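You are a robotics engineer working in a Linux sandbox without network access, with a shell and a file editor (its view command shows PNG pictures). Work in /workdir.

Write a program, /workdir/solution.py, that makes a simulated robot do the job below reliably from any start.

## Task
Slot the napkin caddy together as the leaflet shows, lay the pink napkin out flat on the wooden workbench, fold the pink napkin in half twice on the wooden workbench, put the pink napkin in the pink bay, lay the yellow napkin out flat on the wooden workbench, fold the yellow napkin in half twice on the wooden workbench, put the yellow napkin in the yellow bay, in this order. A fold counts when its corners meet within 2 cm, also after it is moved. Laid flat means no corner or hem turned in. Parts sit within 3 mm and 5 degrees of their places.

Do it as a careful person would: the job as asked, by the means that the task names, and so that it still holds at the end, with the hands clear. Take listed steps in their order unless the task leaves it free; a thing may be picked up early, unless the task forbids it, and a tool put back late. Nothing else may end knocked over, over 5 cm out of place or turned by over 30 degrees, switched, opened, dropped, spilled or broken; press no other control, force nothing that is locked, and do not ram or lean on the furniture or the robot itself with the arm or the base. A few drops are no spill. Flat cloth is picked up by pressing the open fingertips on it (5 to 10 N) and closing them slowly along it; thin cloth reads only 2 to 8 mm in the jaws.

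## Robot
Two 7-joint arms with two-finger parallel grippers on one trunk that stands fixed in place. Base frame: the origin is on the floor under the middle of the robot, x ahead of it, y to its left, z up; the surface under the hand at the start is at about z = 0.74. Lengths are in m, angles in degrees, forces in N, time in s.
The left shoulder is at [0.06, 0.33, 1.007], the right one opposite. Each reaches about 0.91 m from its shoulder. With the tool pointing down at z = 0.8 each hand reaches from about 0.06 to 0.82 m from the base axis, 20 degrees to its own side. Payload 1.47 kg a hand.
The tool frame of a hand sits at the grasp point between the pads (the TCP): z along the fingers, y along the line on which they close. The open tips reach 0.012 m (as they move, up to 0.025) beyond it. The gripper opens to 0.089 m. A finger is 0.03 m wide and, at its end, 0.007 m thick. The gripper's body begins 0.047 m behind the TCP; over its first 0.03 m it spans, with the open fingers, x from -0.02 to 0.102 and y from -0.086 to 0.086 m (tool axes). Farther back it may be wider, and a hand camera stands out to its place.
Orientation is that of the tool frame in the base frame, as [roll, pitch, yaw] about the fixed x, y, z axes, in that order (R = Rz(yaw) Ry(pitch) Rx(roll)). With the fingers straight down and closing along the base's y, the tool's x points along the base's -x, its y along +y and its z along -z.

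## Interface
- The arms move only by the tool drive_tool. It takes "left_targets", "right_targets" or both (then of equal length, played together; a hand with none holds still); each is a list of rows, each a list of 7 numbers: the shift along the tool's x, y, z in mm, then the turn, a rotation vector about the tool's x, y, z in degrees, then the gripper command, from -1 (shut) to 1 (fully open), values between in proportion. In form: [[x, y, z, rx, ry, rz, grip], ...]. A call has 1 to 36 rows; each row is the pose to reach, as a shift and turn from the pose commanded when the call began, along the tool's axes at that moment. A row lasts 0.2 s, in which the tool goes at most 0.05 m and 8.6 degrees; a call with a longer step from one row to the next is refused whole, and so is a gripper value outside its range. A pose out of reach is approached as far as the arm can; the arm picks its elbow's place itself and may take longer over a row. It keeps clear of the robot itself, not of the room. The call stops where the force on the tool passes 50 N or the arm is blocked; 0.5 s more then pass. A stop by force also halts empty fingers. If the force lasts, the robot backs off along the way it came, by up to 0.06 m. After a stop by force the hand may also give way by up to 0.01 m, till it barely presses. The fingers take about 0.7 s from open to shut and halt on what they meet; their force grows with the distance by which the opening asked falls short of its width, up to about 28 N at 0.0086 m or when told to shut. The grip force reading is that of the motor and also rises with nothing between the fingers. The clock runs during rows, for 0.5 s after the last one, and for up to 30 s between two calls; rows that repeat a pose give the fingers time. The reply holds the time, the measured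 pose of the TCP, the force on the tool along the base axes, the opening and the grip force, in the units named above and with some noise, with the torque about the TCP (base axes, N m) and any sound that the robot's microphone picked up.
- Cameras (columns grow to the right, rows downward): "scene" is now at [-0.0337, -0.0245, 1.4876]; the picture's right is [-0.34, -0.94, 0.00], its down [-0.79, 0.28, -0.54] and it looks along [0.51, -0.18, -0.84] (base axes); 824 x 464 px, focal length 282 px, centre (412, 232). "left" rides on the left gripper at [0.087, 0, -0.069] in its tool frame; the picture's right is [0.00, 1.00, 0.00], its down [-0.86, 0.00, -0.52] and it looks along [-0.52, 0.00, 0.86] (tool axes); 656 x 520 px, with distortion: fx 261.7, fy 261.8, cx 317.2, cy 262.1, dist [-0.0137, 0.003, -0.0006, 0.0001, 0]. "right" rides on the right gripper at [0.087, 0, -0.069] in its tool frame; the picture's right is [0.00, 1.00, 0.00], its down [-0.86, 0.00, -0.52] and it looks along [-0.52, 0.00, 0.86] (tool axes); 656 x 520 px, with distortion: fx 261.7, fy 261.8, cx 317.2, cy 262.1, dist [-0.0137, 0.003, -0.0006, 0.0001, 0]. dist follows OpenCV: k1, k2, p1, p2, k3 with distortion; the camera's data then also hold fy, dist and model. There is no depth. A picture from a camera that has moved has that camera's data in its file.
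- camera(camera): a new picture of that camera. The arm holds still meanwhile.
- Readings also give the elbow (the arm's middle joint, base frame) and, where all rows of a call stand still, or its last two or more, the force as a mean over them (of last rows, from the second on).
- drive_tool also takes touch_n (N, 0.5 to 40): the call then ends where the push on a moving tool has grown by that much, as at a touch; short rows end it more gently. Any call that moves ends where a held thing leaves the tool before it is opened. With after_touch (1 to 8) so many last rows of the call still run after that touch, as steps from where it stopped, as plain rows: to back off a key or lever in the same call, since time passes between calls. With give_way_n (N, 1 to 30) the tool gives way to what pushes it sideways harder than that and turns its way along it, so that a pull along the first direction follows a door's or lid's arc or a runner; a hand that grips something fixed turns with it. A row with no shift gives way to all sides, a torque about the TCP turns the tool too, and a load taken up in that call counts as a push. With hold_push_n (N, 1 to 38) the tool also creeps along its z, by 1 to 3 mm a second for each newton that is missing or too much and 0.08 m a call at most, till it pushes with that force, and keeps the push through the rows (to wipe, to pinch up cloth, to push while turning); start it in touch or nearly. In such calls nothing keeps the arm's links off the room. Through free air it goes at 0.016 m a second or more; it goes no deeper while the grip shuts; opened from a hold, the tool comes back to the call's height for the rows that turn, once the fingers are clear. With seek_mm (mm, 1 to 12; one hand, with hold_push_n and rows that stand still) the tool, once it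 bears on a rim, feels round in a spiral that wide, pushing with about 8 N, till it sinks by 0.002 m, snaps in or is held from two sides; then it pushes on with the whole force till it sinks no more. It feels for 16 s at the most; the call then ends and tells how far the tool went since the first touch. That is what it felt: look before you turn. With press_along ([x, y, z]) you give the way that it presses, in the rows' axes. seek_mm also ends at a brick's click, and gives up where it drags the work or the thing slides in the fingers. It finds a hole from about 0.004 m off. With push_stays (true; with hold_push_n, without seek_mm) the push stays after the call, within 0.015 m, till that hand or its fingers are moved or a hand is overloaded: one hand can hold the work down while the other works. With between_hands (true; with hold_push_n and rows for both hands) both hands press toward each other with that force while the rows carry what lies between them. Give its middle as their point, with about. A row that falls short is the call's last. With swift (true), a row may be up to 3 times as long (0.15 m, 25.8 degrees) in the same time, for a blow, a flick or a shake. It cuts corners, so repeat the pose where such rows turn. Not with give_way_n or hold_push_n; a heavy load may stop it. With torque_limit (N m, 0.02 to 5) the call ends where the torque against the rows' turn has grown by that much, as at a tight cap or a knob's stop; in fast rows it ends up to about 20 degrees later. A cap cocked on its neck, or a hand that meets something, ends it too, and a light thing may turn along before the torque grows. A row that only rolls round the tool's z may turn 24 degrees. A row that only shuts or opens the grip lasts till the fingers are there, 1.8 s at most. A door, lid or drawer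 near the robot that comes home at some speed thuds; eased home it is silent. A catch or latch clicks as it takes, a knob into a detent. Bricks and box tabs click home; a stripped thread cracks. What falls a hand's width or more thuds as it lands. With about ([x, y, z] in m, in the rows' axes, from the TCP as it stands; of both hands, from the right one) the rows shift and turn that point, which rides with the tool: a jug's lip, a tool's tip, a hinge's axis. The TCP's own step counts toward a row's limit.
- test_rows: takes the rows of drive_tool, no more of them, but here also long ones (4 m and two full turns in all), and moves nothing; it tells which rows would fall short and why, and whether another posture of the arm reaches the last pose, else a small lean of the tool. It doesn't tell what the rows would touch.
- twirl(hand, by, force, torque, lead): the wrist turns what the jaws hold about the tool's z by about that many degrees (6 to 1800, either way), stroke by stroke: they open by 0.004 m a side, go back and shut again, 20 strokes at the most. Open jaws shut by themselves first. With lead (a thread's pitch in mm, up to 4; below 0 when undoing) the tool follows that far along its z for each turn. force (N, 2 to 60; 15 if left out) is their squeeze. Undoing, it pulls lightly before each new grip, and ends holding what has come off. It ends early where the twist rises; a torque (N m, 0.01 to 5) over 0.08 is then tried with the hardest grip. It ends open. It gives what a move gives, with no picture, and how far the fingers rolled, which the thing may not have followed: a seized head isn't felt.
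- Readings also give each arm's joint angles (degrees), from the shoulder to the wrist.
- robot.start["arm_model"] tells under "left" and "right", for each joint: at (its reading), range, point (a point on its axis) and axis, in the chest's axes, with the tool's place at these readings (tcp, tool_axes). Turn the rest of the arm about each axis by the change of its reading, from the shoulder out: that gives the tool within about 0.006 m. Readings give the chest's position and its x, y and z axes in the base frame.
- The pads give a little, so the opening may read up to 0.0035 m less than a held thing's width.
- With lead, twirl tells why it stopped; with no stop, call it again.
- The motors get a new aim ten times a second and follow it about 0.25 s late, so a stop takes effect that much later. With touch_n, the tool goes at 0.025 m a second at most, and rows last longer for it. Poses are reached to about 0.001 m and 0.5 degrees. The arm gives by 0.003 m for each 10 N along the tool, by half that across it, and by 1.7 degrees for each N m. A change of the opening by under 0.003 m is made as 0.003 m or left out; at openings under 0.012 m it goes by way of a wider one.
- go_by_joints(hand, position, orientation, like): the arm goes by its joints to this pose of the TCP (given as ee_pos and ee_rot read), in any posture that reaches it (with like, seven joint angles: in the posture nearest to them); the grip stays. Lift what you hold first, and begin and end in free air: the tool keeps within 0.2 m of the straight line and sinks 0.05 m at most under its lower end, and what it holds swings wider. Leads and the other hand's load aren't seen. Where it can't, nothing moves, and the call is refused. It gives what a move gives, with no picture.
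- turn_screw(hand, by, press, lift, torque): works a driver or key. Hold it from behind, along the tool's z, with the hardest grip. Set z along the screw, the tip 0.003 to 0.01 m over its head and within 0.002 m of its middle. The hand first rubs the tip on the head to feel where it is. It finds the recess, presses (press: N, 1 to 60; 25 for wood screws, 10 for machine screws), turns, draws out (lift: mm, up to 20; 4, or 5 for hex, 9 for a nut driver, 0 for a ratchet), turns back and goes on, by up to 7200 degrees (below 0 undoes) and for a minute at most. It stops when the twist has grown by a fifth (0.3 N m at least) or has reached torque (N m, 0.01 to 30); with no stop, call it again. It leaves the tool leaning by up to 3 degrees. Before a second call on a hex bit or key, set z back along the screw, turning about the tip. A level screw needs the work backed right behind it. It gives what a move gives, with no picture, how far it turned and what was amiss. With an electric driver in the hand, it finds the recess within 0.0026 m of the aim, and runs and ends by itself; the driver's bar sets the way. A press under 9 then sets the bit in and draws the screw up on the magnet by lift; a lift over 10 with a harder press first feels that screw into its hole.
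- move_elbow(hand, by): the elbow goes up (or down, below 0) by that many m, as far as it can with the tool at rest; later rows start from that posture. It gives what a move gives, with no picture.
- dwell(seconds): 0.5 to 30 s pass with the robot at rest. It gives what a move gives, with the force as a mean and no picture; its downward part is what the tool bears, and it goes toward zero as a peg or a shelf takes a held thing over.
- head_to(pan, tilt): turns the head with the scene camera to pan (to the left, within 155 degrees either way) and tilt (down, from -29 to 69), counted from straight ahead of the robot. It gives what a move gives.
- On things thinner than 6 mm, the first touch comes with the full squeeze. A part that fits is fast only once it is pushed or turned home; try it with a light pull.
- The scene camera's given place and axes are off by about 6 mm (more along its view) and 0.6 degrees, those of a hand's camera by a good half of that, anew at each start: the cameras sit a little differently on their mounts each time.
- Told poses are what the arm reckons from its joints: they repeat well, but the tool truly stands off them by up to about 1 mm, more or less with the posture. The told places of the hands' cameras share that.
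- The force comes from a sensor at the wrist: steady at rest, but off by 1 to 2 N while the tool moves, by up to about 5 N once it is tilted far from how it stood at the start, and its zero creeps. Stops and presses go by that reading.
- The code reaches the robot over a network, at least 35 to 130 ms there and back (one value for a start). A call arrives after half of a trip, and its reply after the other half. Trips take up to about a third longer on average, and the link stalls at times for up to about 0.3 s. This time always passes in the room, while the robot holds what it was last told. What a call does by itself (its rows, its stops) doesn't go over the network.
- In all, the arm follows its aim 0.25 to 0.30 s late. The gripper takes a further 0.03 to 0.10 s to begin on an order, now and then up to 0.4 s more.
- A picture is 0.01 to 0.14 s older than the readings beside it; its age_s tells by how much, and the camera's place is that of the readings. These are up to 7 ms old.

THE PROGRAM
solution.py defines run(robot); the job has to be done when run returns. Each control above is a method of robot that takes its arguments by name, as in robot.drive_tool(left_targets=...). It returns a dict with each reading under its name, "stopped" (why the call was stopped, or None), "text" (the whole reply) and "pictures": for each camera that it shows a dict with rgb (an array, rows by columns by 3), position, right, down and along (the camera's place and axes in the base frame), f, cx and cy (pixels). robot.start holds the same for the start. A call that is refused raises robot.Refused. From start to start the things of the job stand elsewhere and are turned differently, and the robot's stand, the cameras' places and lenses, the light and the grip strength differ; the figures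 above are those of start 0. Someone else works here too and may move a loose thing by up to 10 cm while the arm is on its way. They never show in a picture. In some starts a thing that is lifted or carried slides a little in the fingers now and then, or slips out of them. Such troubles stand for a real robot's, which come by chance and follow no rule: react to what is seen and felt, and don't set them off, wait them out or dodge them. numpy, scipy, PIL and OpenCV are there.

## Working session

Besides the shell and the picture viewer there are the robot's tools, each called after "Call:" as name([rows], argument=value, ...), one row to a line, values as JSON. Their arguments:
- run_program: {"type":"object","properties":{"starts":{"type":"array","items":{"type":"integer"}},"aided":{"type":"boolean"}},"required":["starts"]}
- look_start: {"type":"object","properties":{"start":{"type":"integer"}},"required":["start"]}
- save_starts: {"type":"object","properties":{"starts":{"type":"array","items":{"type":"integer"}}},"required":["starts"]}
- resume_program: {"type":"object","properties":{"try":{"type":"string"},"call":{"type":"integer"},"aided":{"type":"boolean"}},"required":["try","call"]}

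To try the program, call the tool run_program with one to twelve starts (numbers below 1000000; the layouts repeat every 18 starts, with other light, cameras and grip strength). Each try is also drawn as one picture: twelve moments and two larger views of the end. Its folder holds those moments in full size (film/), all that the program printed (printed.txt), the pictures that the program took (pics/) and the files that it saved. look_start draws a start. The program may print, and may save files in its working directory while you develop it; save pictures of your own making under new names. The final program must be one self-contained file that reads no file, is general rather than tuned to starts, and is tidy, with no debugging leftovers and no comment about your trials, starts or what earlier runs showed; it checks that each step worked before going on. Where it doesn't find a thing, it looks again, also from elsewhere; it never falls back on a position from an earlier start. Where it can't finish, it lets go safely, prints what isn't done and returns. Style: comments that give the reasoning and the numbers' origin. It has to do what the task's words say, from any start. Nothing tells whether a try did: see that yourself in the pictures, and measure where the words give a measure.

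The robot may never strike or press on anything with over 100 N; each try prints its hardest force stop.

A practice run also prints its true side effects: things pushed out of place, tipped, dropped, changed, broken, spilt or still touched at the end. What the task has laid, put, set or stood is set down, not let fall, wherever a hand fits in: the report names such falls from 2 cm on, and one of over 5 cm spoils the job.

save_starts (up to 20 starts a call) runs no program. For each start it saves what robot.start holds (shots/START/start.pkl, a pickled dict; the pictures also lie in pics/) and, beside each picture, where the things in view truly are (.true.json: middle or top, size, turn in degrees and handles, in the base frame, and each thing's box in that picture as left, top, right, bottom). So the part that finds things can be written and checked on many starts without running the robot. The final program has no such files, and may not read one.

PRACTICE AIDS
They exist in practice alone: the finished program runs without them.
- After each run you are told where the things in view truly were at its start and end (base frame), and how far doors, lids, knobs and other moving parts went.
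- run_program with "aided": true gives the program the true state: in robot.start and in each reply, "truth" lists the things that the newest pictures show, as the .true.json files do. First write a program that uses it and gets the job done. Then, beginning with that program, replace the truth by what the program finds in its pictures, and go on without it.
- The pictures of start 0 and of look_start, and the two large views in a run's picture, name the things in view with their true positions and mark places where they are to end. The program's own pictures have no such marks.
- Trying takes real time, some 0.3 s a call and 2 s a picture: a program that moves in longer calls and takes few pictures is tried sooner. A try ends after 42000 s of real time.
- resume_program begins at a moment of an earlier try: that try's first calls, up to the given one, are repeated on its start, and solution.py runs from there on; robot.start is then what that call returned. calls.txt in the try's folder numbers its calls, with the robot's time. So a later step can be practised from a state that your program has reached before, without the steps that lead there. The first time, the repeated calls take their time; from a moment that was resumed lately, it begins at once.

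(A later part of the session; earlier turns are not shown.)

View /workdir/dev/v.png

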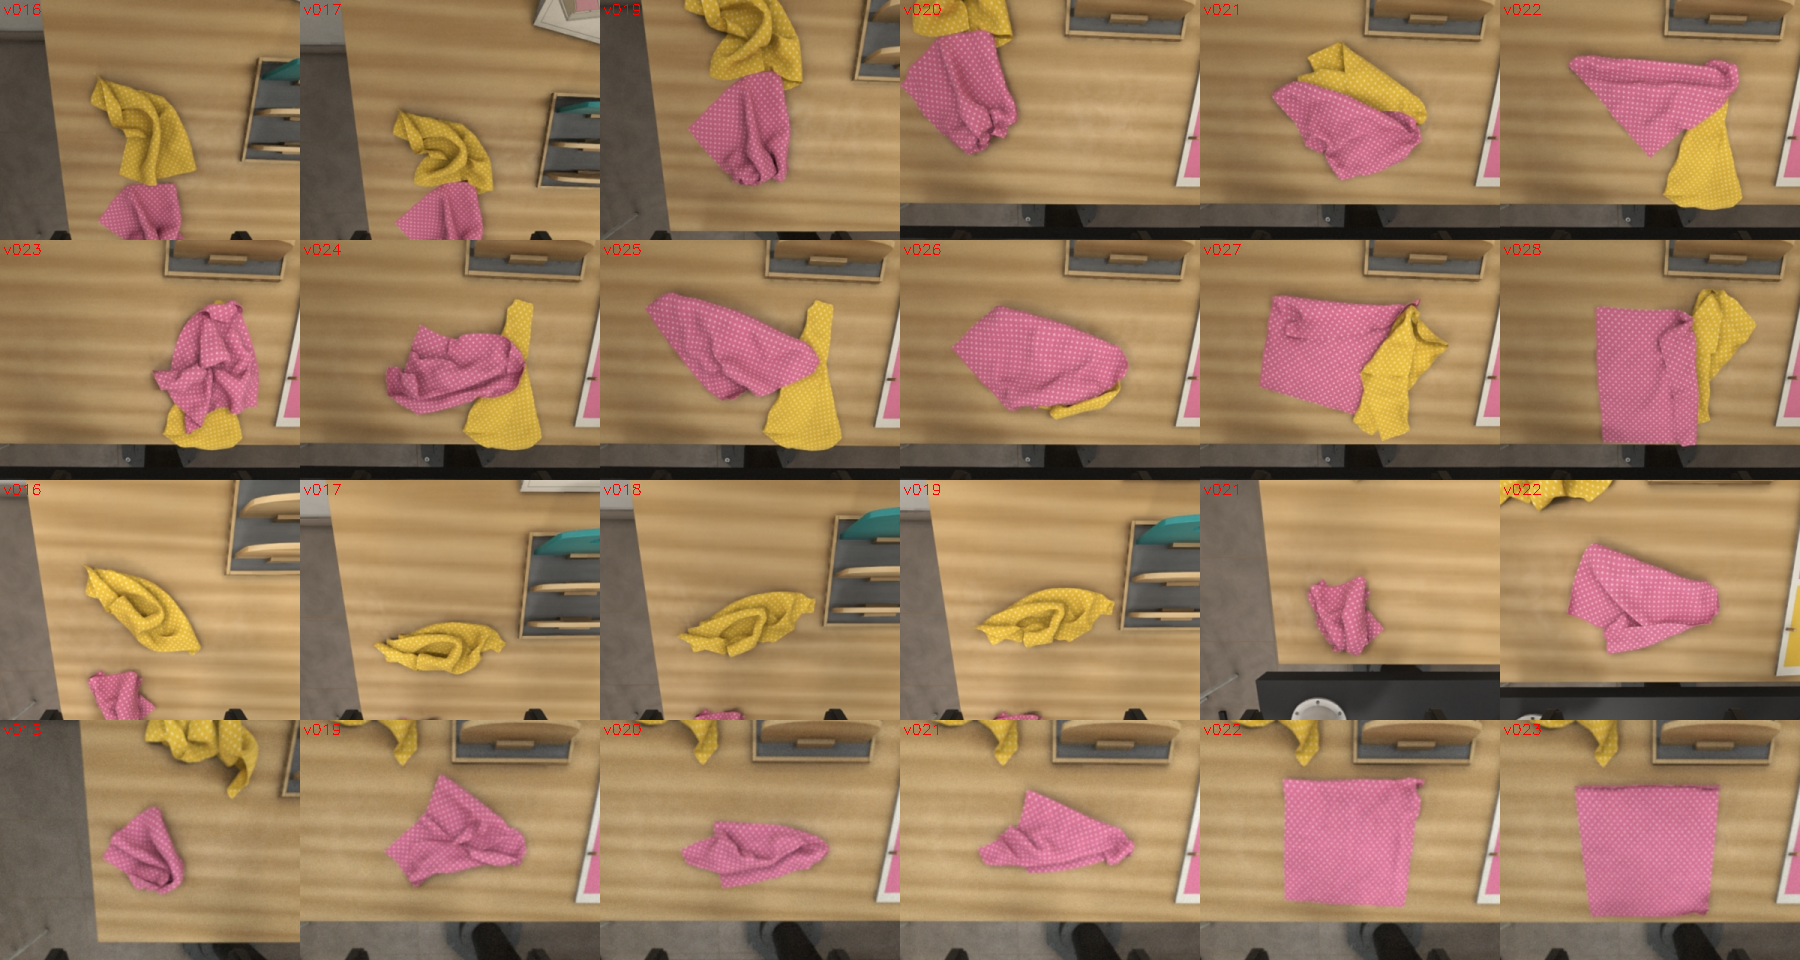

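```bash
cd /workdir && wc -l dev/p*.py && cat dev/bf.sh && cat dev/p1_core.py
```

```text
  172 dev/p1_core.py
  128 dev/p2_camera.py
   86 dev/p3_hands.py
  170 dev/p4_shapes.py
  345 dev/p5_assembly.py
  163 dev/p6_outline.py
  286 dev/p7_cloth.py
  343 dev/p7_flatten.py
  193 dev/p8_fold.py
 1886 total
#!/bin/sh
# bf.sh exp.py : dev build of everything
cd /workdir; dev/build.sh p1_core.py p2_camera.py p3_hands.py p4_shapes.py p5_assembly.py p6_outline.py p7_flatten.py p8_fold.py dbg.py "$@"
import itertools

import cv2
import numpy as np
from scipy import ndimage
from scipy.optimize import least_squares
from scipy.spatial import cKDTree
from scipy.spatial.transform import Rotation

HANDS = ("left", "right")
SHOULDER = {"left": np.array([0.06, 0.33]), "right": np.array([0.06, -0.33])}
FULL_GAP = 0.089                            # the gripper's widest opening
TIP_REACH = 0.025                           # beyond the TCP, at all openings up to 0.04
CAMERA_IN_TOOL = np.array([0.087, 0.0, -0.069])
FINGERS_DOWN = np.diag([-1.0, 1.0, -1.0])   # tool axes at yaw 0: the camera is on the robot's side
KEEP = np.nan                               # in a pose: leave this number as it is


class Failed(Exception):
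    """A step that could not be done; the message says which."""


def unit(v):
    return np.asarray(v, float) / max(np.linalg.norm(v), 1e-12)


def heading(v):
    return np.degrees(np.arctan2(v[1], v[0]))


def direction(degrees):
    return np.array([np.cos(np.radians(degrees)), np.sin(np.radians(degrees))])


def wrap(degrees, period=360.0):
    return (degrees + period / 2) % period - period / 2


def turn_z(degrees):
    return Rotation.from_euler("z", degrees, degrees=True).as_matrix()


def pose(xy=(KEEP, KEEP), z=KEEP, yaw=KEEP, pitch=KEEP, roll=KEEP, gap=KEEP):
    """A hand's pose as 7 numbers. Yaw is not wrapped, so that it also tells the wrist's winding;
    pitch leans the fingers to the camera's side, roll along the closing line; gap 0 is shut."""
    return np.array([xy[0], xy[1], z, yaw, pitch, roll, gap], float)


def tool_axes(q):
    return Rotation.from_euler("ZYX", [q[3], q[4], -q[5]], degrees=True).as_matrix() @ FINGERS_DOWN


def wrist_middle(hand, xy):
    """The yaw at which the last joint is in the middle of its range: camera away from the shoulder."""
    return heading(np.asarray(xy[:2]) - SHOULDER[hand]) + (180.0 if hand == "left" else -180.0)


class Arms:
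    """Moves the hands through poses in the base frame and keeps the newest readings."""

    def __init__(self, robot):
        self.robot = robot
        self.reading = robot.start if "left_ee_pos" in robot.start else robot.dwell(seconds=0.5)
        self.gap = {h: self.opening(h) * (self.opening(h) > 0.012) for h in HANDS}
        self.aim = {h: self.at(h) for h in HANDS}

    def opening(self, hand):
        return self.reading[hand + "_opening"]

    def force(self, hand):
        return np.array(self.reading.get(hand + "_mean force", self.reading[hand + "_contact_force"]))

    def torque(self, hand):
        return np.array(self.reading[hand + "_ft_torque"])

    def axes(self, hand):
        return Rotation.from_euler("xyz", self.reading[hand + "_ee_rot"], degrees=True).as_matrix()

    def at(self, hand):
        """The measured pose, with the yaw unwrapped by the last joint's angle."""
        place = np.array(self.reading[hand + "_ee_pos"])
        yaw, pitch, roll = Rotation.from_matrix(self.axes(hand) @ FINGERS_DOWN).as_euler("ZYX", degrees=True)
        wrist = self.reading[hand + "_joint angles"][6]
        near = wrist_middle(hand, place) + (wrist if hand == "left" else -wrist)
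        return pose(place, place[2], near + wrap(yaw - near), pitch, -roll, self.gap[hand])

    def arrived(self, hand, planned=None):
        """Keeps track of the commanded pose, from which rows count. The tool lands up to 0.5 mm and
        0.25 degrees beside it, anew each time, so the readings only correct it by a third."""
        self.aim[hand] = self.at(hand)
        if planned is not None:
            off = self.aim[hand] - planned
            if np.abs(off[:3]).max() < 0.0015 and np.abs(off[3:6]).max() < 0.7:
                self.aim[hand] = planned + off / 3

    def rows(self, hand, poses):
        origin, axes = self.aim[hand][:3], tool_axes(self.aim[hand])
        return [[*(axes.T @ (q[:3] - origin) * 1000),
                 *Rotation.from_matrix(axes.T @ tool_axes(q)).as_rotvec(degrees=True),
                 float(np.clip(2 * q[6] / FULL_GAP - 1, -1, 1))] for q in poses]

    def sample(self, paths, step, turn):
        """Cuts the hands' paths into rows that are played together. The gap changes at the
        start of a leg, since in-between openings under 12 mm make the fingers open again."""
        last = {h: self.aim[h] for h in paths}
        samples = {h: [] for h in paths}
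        for leg in zip(*paths.values()):
            goal = {h: np.where(np.isnan(q), last[h], q) for h, q in zip(paths, leg)}
            change = [goal[h] - last[h] for h in paths]
            count = max(max(np.linalg.norm(d[:3]) / step, np.linalg.norm(d[3:6]) / turn) for d in change)
            count = max(1, int(np.ceil(count - 1e-6)))
            for h in paths:
                part = np.linspace(last[h], goal[h], count + 1)[1:]
                part[:, 6] = goal[h][6]
                samples[h].extend(part)
            last = goal
        return samples

    def move(self, paths, step=0.04, turn=7.0, again=True, **options):
        """Plays {hand: [poses]}; step and turn are per row of 0.2 s. Returns why it stopped, or None."""
        samples = self.sample(paths, step, turn)
        total = len(next(iter(samples.values())))
        # A call has 36 rows, and its rotation vectors are only safe up to half a turn.
        chunk = 36 if turn <= 8 else 7
        for first in range(0, total, chunk):
            part = {h: samples[h][first:first + chunk] for h in paths}
            self.reading = self.robot.drive_tool(**{h + "_targets": self.rows(h, part[h]) for h in paths}, **options)
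            for h in paths:
                self.gap[h] = part[h][-1][6]
                self.arrived(h, None if self.reading["stopped"] else part[h][-1])
            if self.reading["stopped"]:
                return self.reading["stopped"]
        # After a press the commanded pose lies some mm inside the work, so the next move falls short once.
        ends = {h: [samples[h][-1]] for h in paths}
        if again and not options and any(np.linalg.norm(self.aim[h][:3] - ends[h][0][:3]) > 0.003 for h in paths):
            return self.move(ends, again=False)
        return None

    def go(self, hand, *poses, **options):
        return self.move({hand: poses}, **options)

    def shift(self, hand, by, **options):
        goal = self.aim[hand].copy()
        goal[:3] += by
        return self.go(hand, goal, **options)

    def still(self, gaps, **options):
        """Rows that stand still and only set the gaps: {hand: [gap, ...]}."""
        rows = {h + "_targets": [[0] * 6 + [float(np.clip(2 * g / FULL_GAP - 1, -1, 1))] for g in gaps[h]] for h in gaps}
        self.reading = self.robot.drive_tool(**rows, **options)
        for h in gaps:
            self.gap[h] = self.aim[h][6] = gaps[h][-1]
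            self.arrived(h, None if options else self.aim[h])
        return self.reading["stopped"]

    def swing(self, hand, goal):
        """To a pose by the joints, elbow straight up. Rows alone let the elbow wander, and near the
        shoulder that can leave the first joint at its end."""
        mirror = 1 if hand == "right" else -1
        like = [mirror * heading(goal[:2] - SHOULDER[hand]), 20, 0, 100, 0, 70, mirror * (wrist_middle(hand, goal) - goal[3])]
        turn = Rotation.from_matrix(tool_axes(goal)).as_euler("xyz", degrees=True)
        try:
            self.reading = self.robot.go_by_joints(hand=hand, position=goal[:3].tolist(), orientation=turn.tolist(), like=like)
            self.arrived(hand, np.append(goal[:6], self.gap[hand]))
        except self.robot.Refused:
            self.go(hand, goal)

    def rest(self, seconds=0.5):
        self.reading = self.robot.dwell(seconds=seconds)

    def picture(self, camera):
        return self.robot.camera(camera=camera)["pictures"][camera]
```

```bash
cd /workdir && cat dev/p2_camera.py dev/p3_hands.py
```

```text
class Frame:
    """A rigid placement: an origin and three axes (columns) in the base frame."""

    def __init__(self, origin, axes):
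        self.origin, self.axes = np.array(origin, float), axes

    @classmethod
    def level(cls, xy, z, yaw):
        return cls([xy[0], xy[1], z], turn_z(yaw))

    @property
    def xy(self):
        return self.origin[:2]

    @property
    def yaw(self):
        return heading(self.axes[:, 0])

    def out(self, local):
        return self.origin + np.asarray(local, float) @ self.axes.T

    def into(self, points):
        return (np.asarray(points, float) - self.origin) @ self.axes

    def nudged(self, six):
        """Shifted (mm) and turned (degrees) along and about its own axes."""
        return Frame(self.out(np.asarray(six[:3]) / 1000), self.axes @ Rotation.from_rotvec(six[3:], degrees=True).as_matrix())

    def carried(self, before, after):
        """Where this frame gets to if it rides on something that goes from before to after."""
        return Frame(after.out(before.into(self.origin)), after.axes @ before.axes.T @ self.axes)


class View:
    """One picture with its camera: maps between base-frame points and pixels."""

    def __init__(self, picture, camera="scene", mount=np.zeros(6)):
        self.rgb, self.camera = picture["rgb"], camera
        axes = np.column_stack([picture["right"], picture["down"], picture["along"]])
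        self.told = Frame(picture["position"], Rotation.from_matrix(axes).as_matrix())
        self.frame = self.told.nudged(mount)
        self.lens = np.array([[picture["f"], 0, picture["cx"]], [0, picture.get("fy", picture["f"]), picture["cy"]], [0, 0, 1]])
        self.dist = np.array(picture.get("dist", np.zeros(5)), float)
        self.smooth = cv2.GaussianBlur(self.rgb.astype(np.float32), (0, 0), 0.7)
        self.wood = wood_hue(self.rgb)

    def project(self, points):
        local = self.frame.into(points)
        depth = np.maximum(local[..., 2], 1e-4)
        x, y = np.clip(local[..., 0] / depth, -2, 2), np.clip(local[..., 1] / depth, -2, 2)
        k1, k2, p1, p2, k3 = self.dist
        r2 = x * x + y * y
        radial = 1 + r2 * (k1 + r2 * (k2 + r2 * k3))
        u = x * radial + 2 * p1 * x * y + p2 * (r2 + 2 * x * x)
        v = y * radial + p1 * (r2 + 2 * y * y) + 2 * p2 * x * y
        return np.stack([u * self.lens[0, 0] + self.lens[0, 2], v * self.lens[1, 1] + self.lens[1, 2]], -1)

    def sees(self, pixels):
        """True where a pixel is in the picture and clear of the hand's own wide-open fingers."""
        u, v = pixels[..., 0], pixels[..., 1]
        inside = (u > 1) & (v > 1) & (u < self.rgb.shape[1] - 2) & (v < self.rgb.shape[0] - 2)
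        if self.camera == "scene":
            return inside
        # The open fingers rise from row 440 to row 295, 85 to 190 px either side of the middle.
        side = np.abs(u - self.lens[0, 2])
        return inside & (v < 440) & ((v < 290) | (side < 75) | (side > 150 + 1.1 * (v - 290)))

    def rays(self, pixels):
        flat = cv2.undistortPoints(np.asarray(pixels, float).reshape(-1, 1, 2), self.lens, self.dist).reshape(-1, 2)
        return np.column_stack([flat, np.ones(len(flat))]) @ self.frame.axes.T

    def on_plane(self, pixels, z):
        rays = self.rays(pixels)
        return self.frame.origin + rays * ((z - self.frame.origin[2]) / rays[:, 2])[:, None]


class TopView:
    """A picture redrawn as a map of a level plane: rows run along x, columns along y."""

    def __init__(self, view, centre, half, z, cell=0.001):
        self.cell, self.z = cell, z
        self.corner = np.asarray(centre[:2]) - half
        count = (2 * np.broadcast_to(half, 2) / cell).astype(int)
        grid = self.place(np.moveaxis(np.indices(count), 0, -1))
        pixels = view.project(np.dstack([grid, np.full(count, z)])).astype(np.float32)
        self.rgb = cv2.remap(view.rgb, pixels[..., 0], pixels[..., 1], cv2.INTER_CUBIC)
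        self.seen = view.sees(pixels)
        self.wood = view.wood
        self.grid = grid

    def place(self, cells):
        return self.corner + np.asarray(cells) * self.cell

    def sample(self, image, places):
        cells = (np.asarray(places) - self.corner) / self.cell
        return ndimage.map_coordinates(image.astype(np.float32), np.moveaxis(cells, -1, 0), order=1)


def hues(rgb, blur=0.8):
    """Log ratios red/green and green/blue: shade leaves them alone, a colour cast only shifts them."""
    logs = np.log(cv2.GaussianBlur(rgb.astype(np.float32), (0, 0), blur) + 4.0)
    return logs[..., 0] - logs[..., 1], logs[..., 1] - logs[..., 2]


def wood_hue(rgb):
    """The bench's two ratios and its brightness in this picture; it is the commonest tan thing in view."""
    red, green = hues(rgb)
    tan = (red > 0.05) & (red < 0.4) & (green > 0.18) & (green < 0.58) & (rgb.max(2) > 60)
    if tan.sum() < 500:
        return 0.2, 0.37, 130.0
    return np.median(red[tan]), np.median(green[tan]), np.median(rgb[..., 1][tan])


def colour_masks(rgb, wood):
    """Sorts pixels by their ratios, counted from the bench's: pink is at (+0.4, -0.55), yellow at
    (0, +0.5), teal at (-1, -0.3), white and grey at (-0.18, -0.31). The cuts lie half way."""
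    red, green = hues(rgb)
    red, green, light = red - wood[0], green - wood[1], rgb[..., 1] / wood[2]
    lit = rgb.max(2) > 30
    plain = lit & (np.abs(red + 0.18) < 0.13) & (np.abs(green + 0.33) < 0.17)
    return {"pink": lit & (red - green > 0.45) & (red > 0.08),
            "yellow": lit & (red - green < -0.25) & (red > -0.2) & (green > 0.22),
            "teal": lit & (red < -0.55) & (green < 0),
            "wood": lit & (np.abs(red) < 0.13) & (np.abs(green) < 0.17),
            "white": plain & (light > 0.95),
            "grey": plain & (light <= 0.95)}


BENCH = 0.74
TRAVEL_Z = 0.93             # a board in the hand then clears the divider's top (0.848) by 15 mm
PARKING = {"left": pose((0.27, 0.47), 1.0, 110.0, 0, 0), "right": pose((0.27, -0.55), 1.0, -110.0, 0, 0)}


def other(hand):
    return HANDS[hand == "left"]


def reach_left(hand, q):
    """Metres of reach to spare. From the arm model: the wrist's centre is 0.247 behind the TCP and
    0.076 beside the tool's axis, and upper arm and forearm span 0.645."""
    along = tool_axes(q)[:, 2]
    wrist = q[:3] - 0.247 * along - [*SHOULDER[hand], 1.007]
    return 0.645 - np.hypot(np.linalg.norm(wrist - (wrist @ along) * along) - 0.076, wrist @ along)


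def room_left(hand, q):
    """Metres to spare toward the shoulder: the elbow folds no further than to 0.18 from it at the
    bench's level, and to 0.12 at 0.3 above."""
    wrist = q[:2] - 0.247 * tool_axes(q)[:2, 2]
    return np.linalg.norm(wrist - SHOULDER[hand]) - np.interp(q[2], (0.766, 1.05), (0.18, 0.12))


def reachable(hand, q, room=0.005):
    return reach_left(hand, q) > 0.008 and room_left(hand, q) > room and abs(q[3] - wrist_middle(hand, q)) < 168


def wound(hand, xy, yaw, period=360.0):
    """Of the yaws that differ by whole periods, the one that leaves the wrist most room."""
    middle = wrist_middle(hand, xy)
    return middle + wrap(yaw - middle, period)


def look_pose(hand, xy, height, yaw, pitch=13.0):
    """The camera above a place, or as near to that as the arm gets. Leaning by 13 degrees puts
    the place in the middle of that part of the picture which the fingers leave free."""
    q = pose(xy, BENCH + height, yaw, pitch, 0, FULL_GAP)
    q[:3] -= tool_axes(q) @ CAMERA_IN_TOOL
    while reach_left(hand, q) < 0.015:
        q[:2] += 0.01 * unit(SHOULDER[hand] - q[:2])
    while room_left(hand, q) < 0.01:
        q[0] += 0.01
    return q


class Worker(Arms):
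    """The arms with their cameras, and what has been learnt about the bench so far."""

    def __init__(self, robot):
        super().__init__(robot)
        self.mounts = {camera: np.zeros(6) for camera in (*HANDS, "scene")}
        self.parked = set()
        self.caddy = None
        self.last_seen = {}

    def tool(self, hand):
        return Frame(self.at(hand)[:3], self.axes(hand))

    def view(self, camera):
        return View(self.picture(camera), camera, self.mounts[camera])

    def travel(self, goals, height=TRAVEL_Z):
        """Empty hands go up, across and down to {hand: pose}."""
        self.parked -= set(goals)
        far = [h for h, q in goals.items() if np.linalg.norm(q[:2] - self.aim[h][:2]) > 0.1 or abs(q[3] - self.aim[h][3]) > 40]
        low = [h for h in goals if self.aim[h][2] < (height if h in far else min(height, goals[h][2])) - 0.01]
        if low:
            self.move({h: [pose(z=height)] for h in low})
        for h in far:
            self.swing(h, np.where(np.arange(7) == 2, max(height, goals[h][2]), goals[h]))
        return self.move({h: [pose(q, max(q[2], self.aim[h][2]), *q[3:]), q, q] for h, q in goals.items()})

    def park(self, *hands):
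        goals = {h: PARKING[h] for h in hands if h not in self.parked}
        if goals:
            self.travel(goals)
            self.parked |= set(goals)

    def look(self, hand, xy, height, yaw, pitch=13.0):
        """A picture from above a place, with the other hand out of the way."""
        self.park(other(hand))
        self.travel({hand: look_pose(hand, xy, height, yaw, pitch)})
        return self.view(hand)
```

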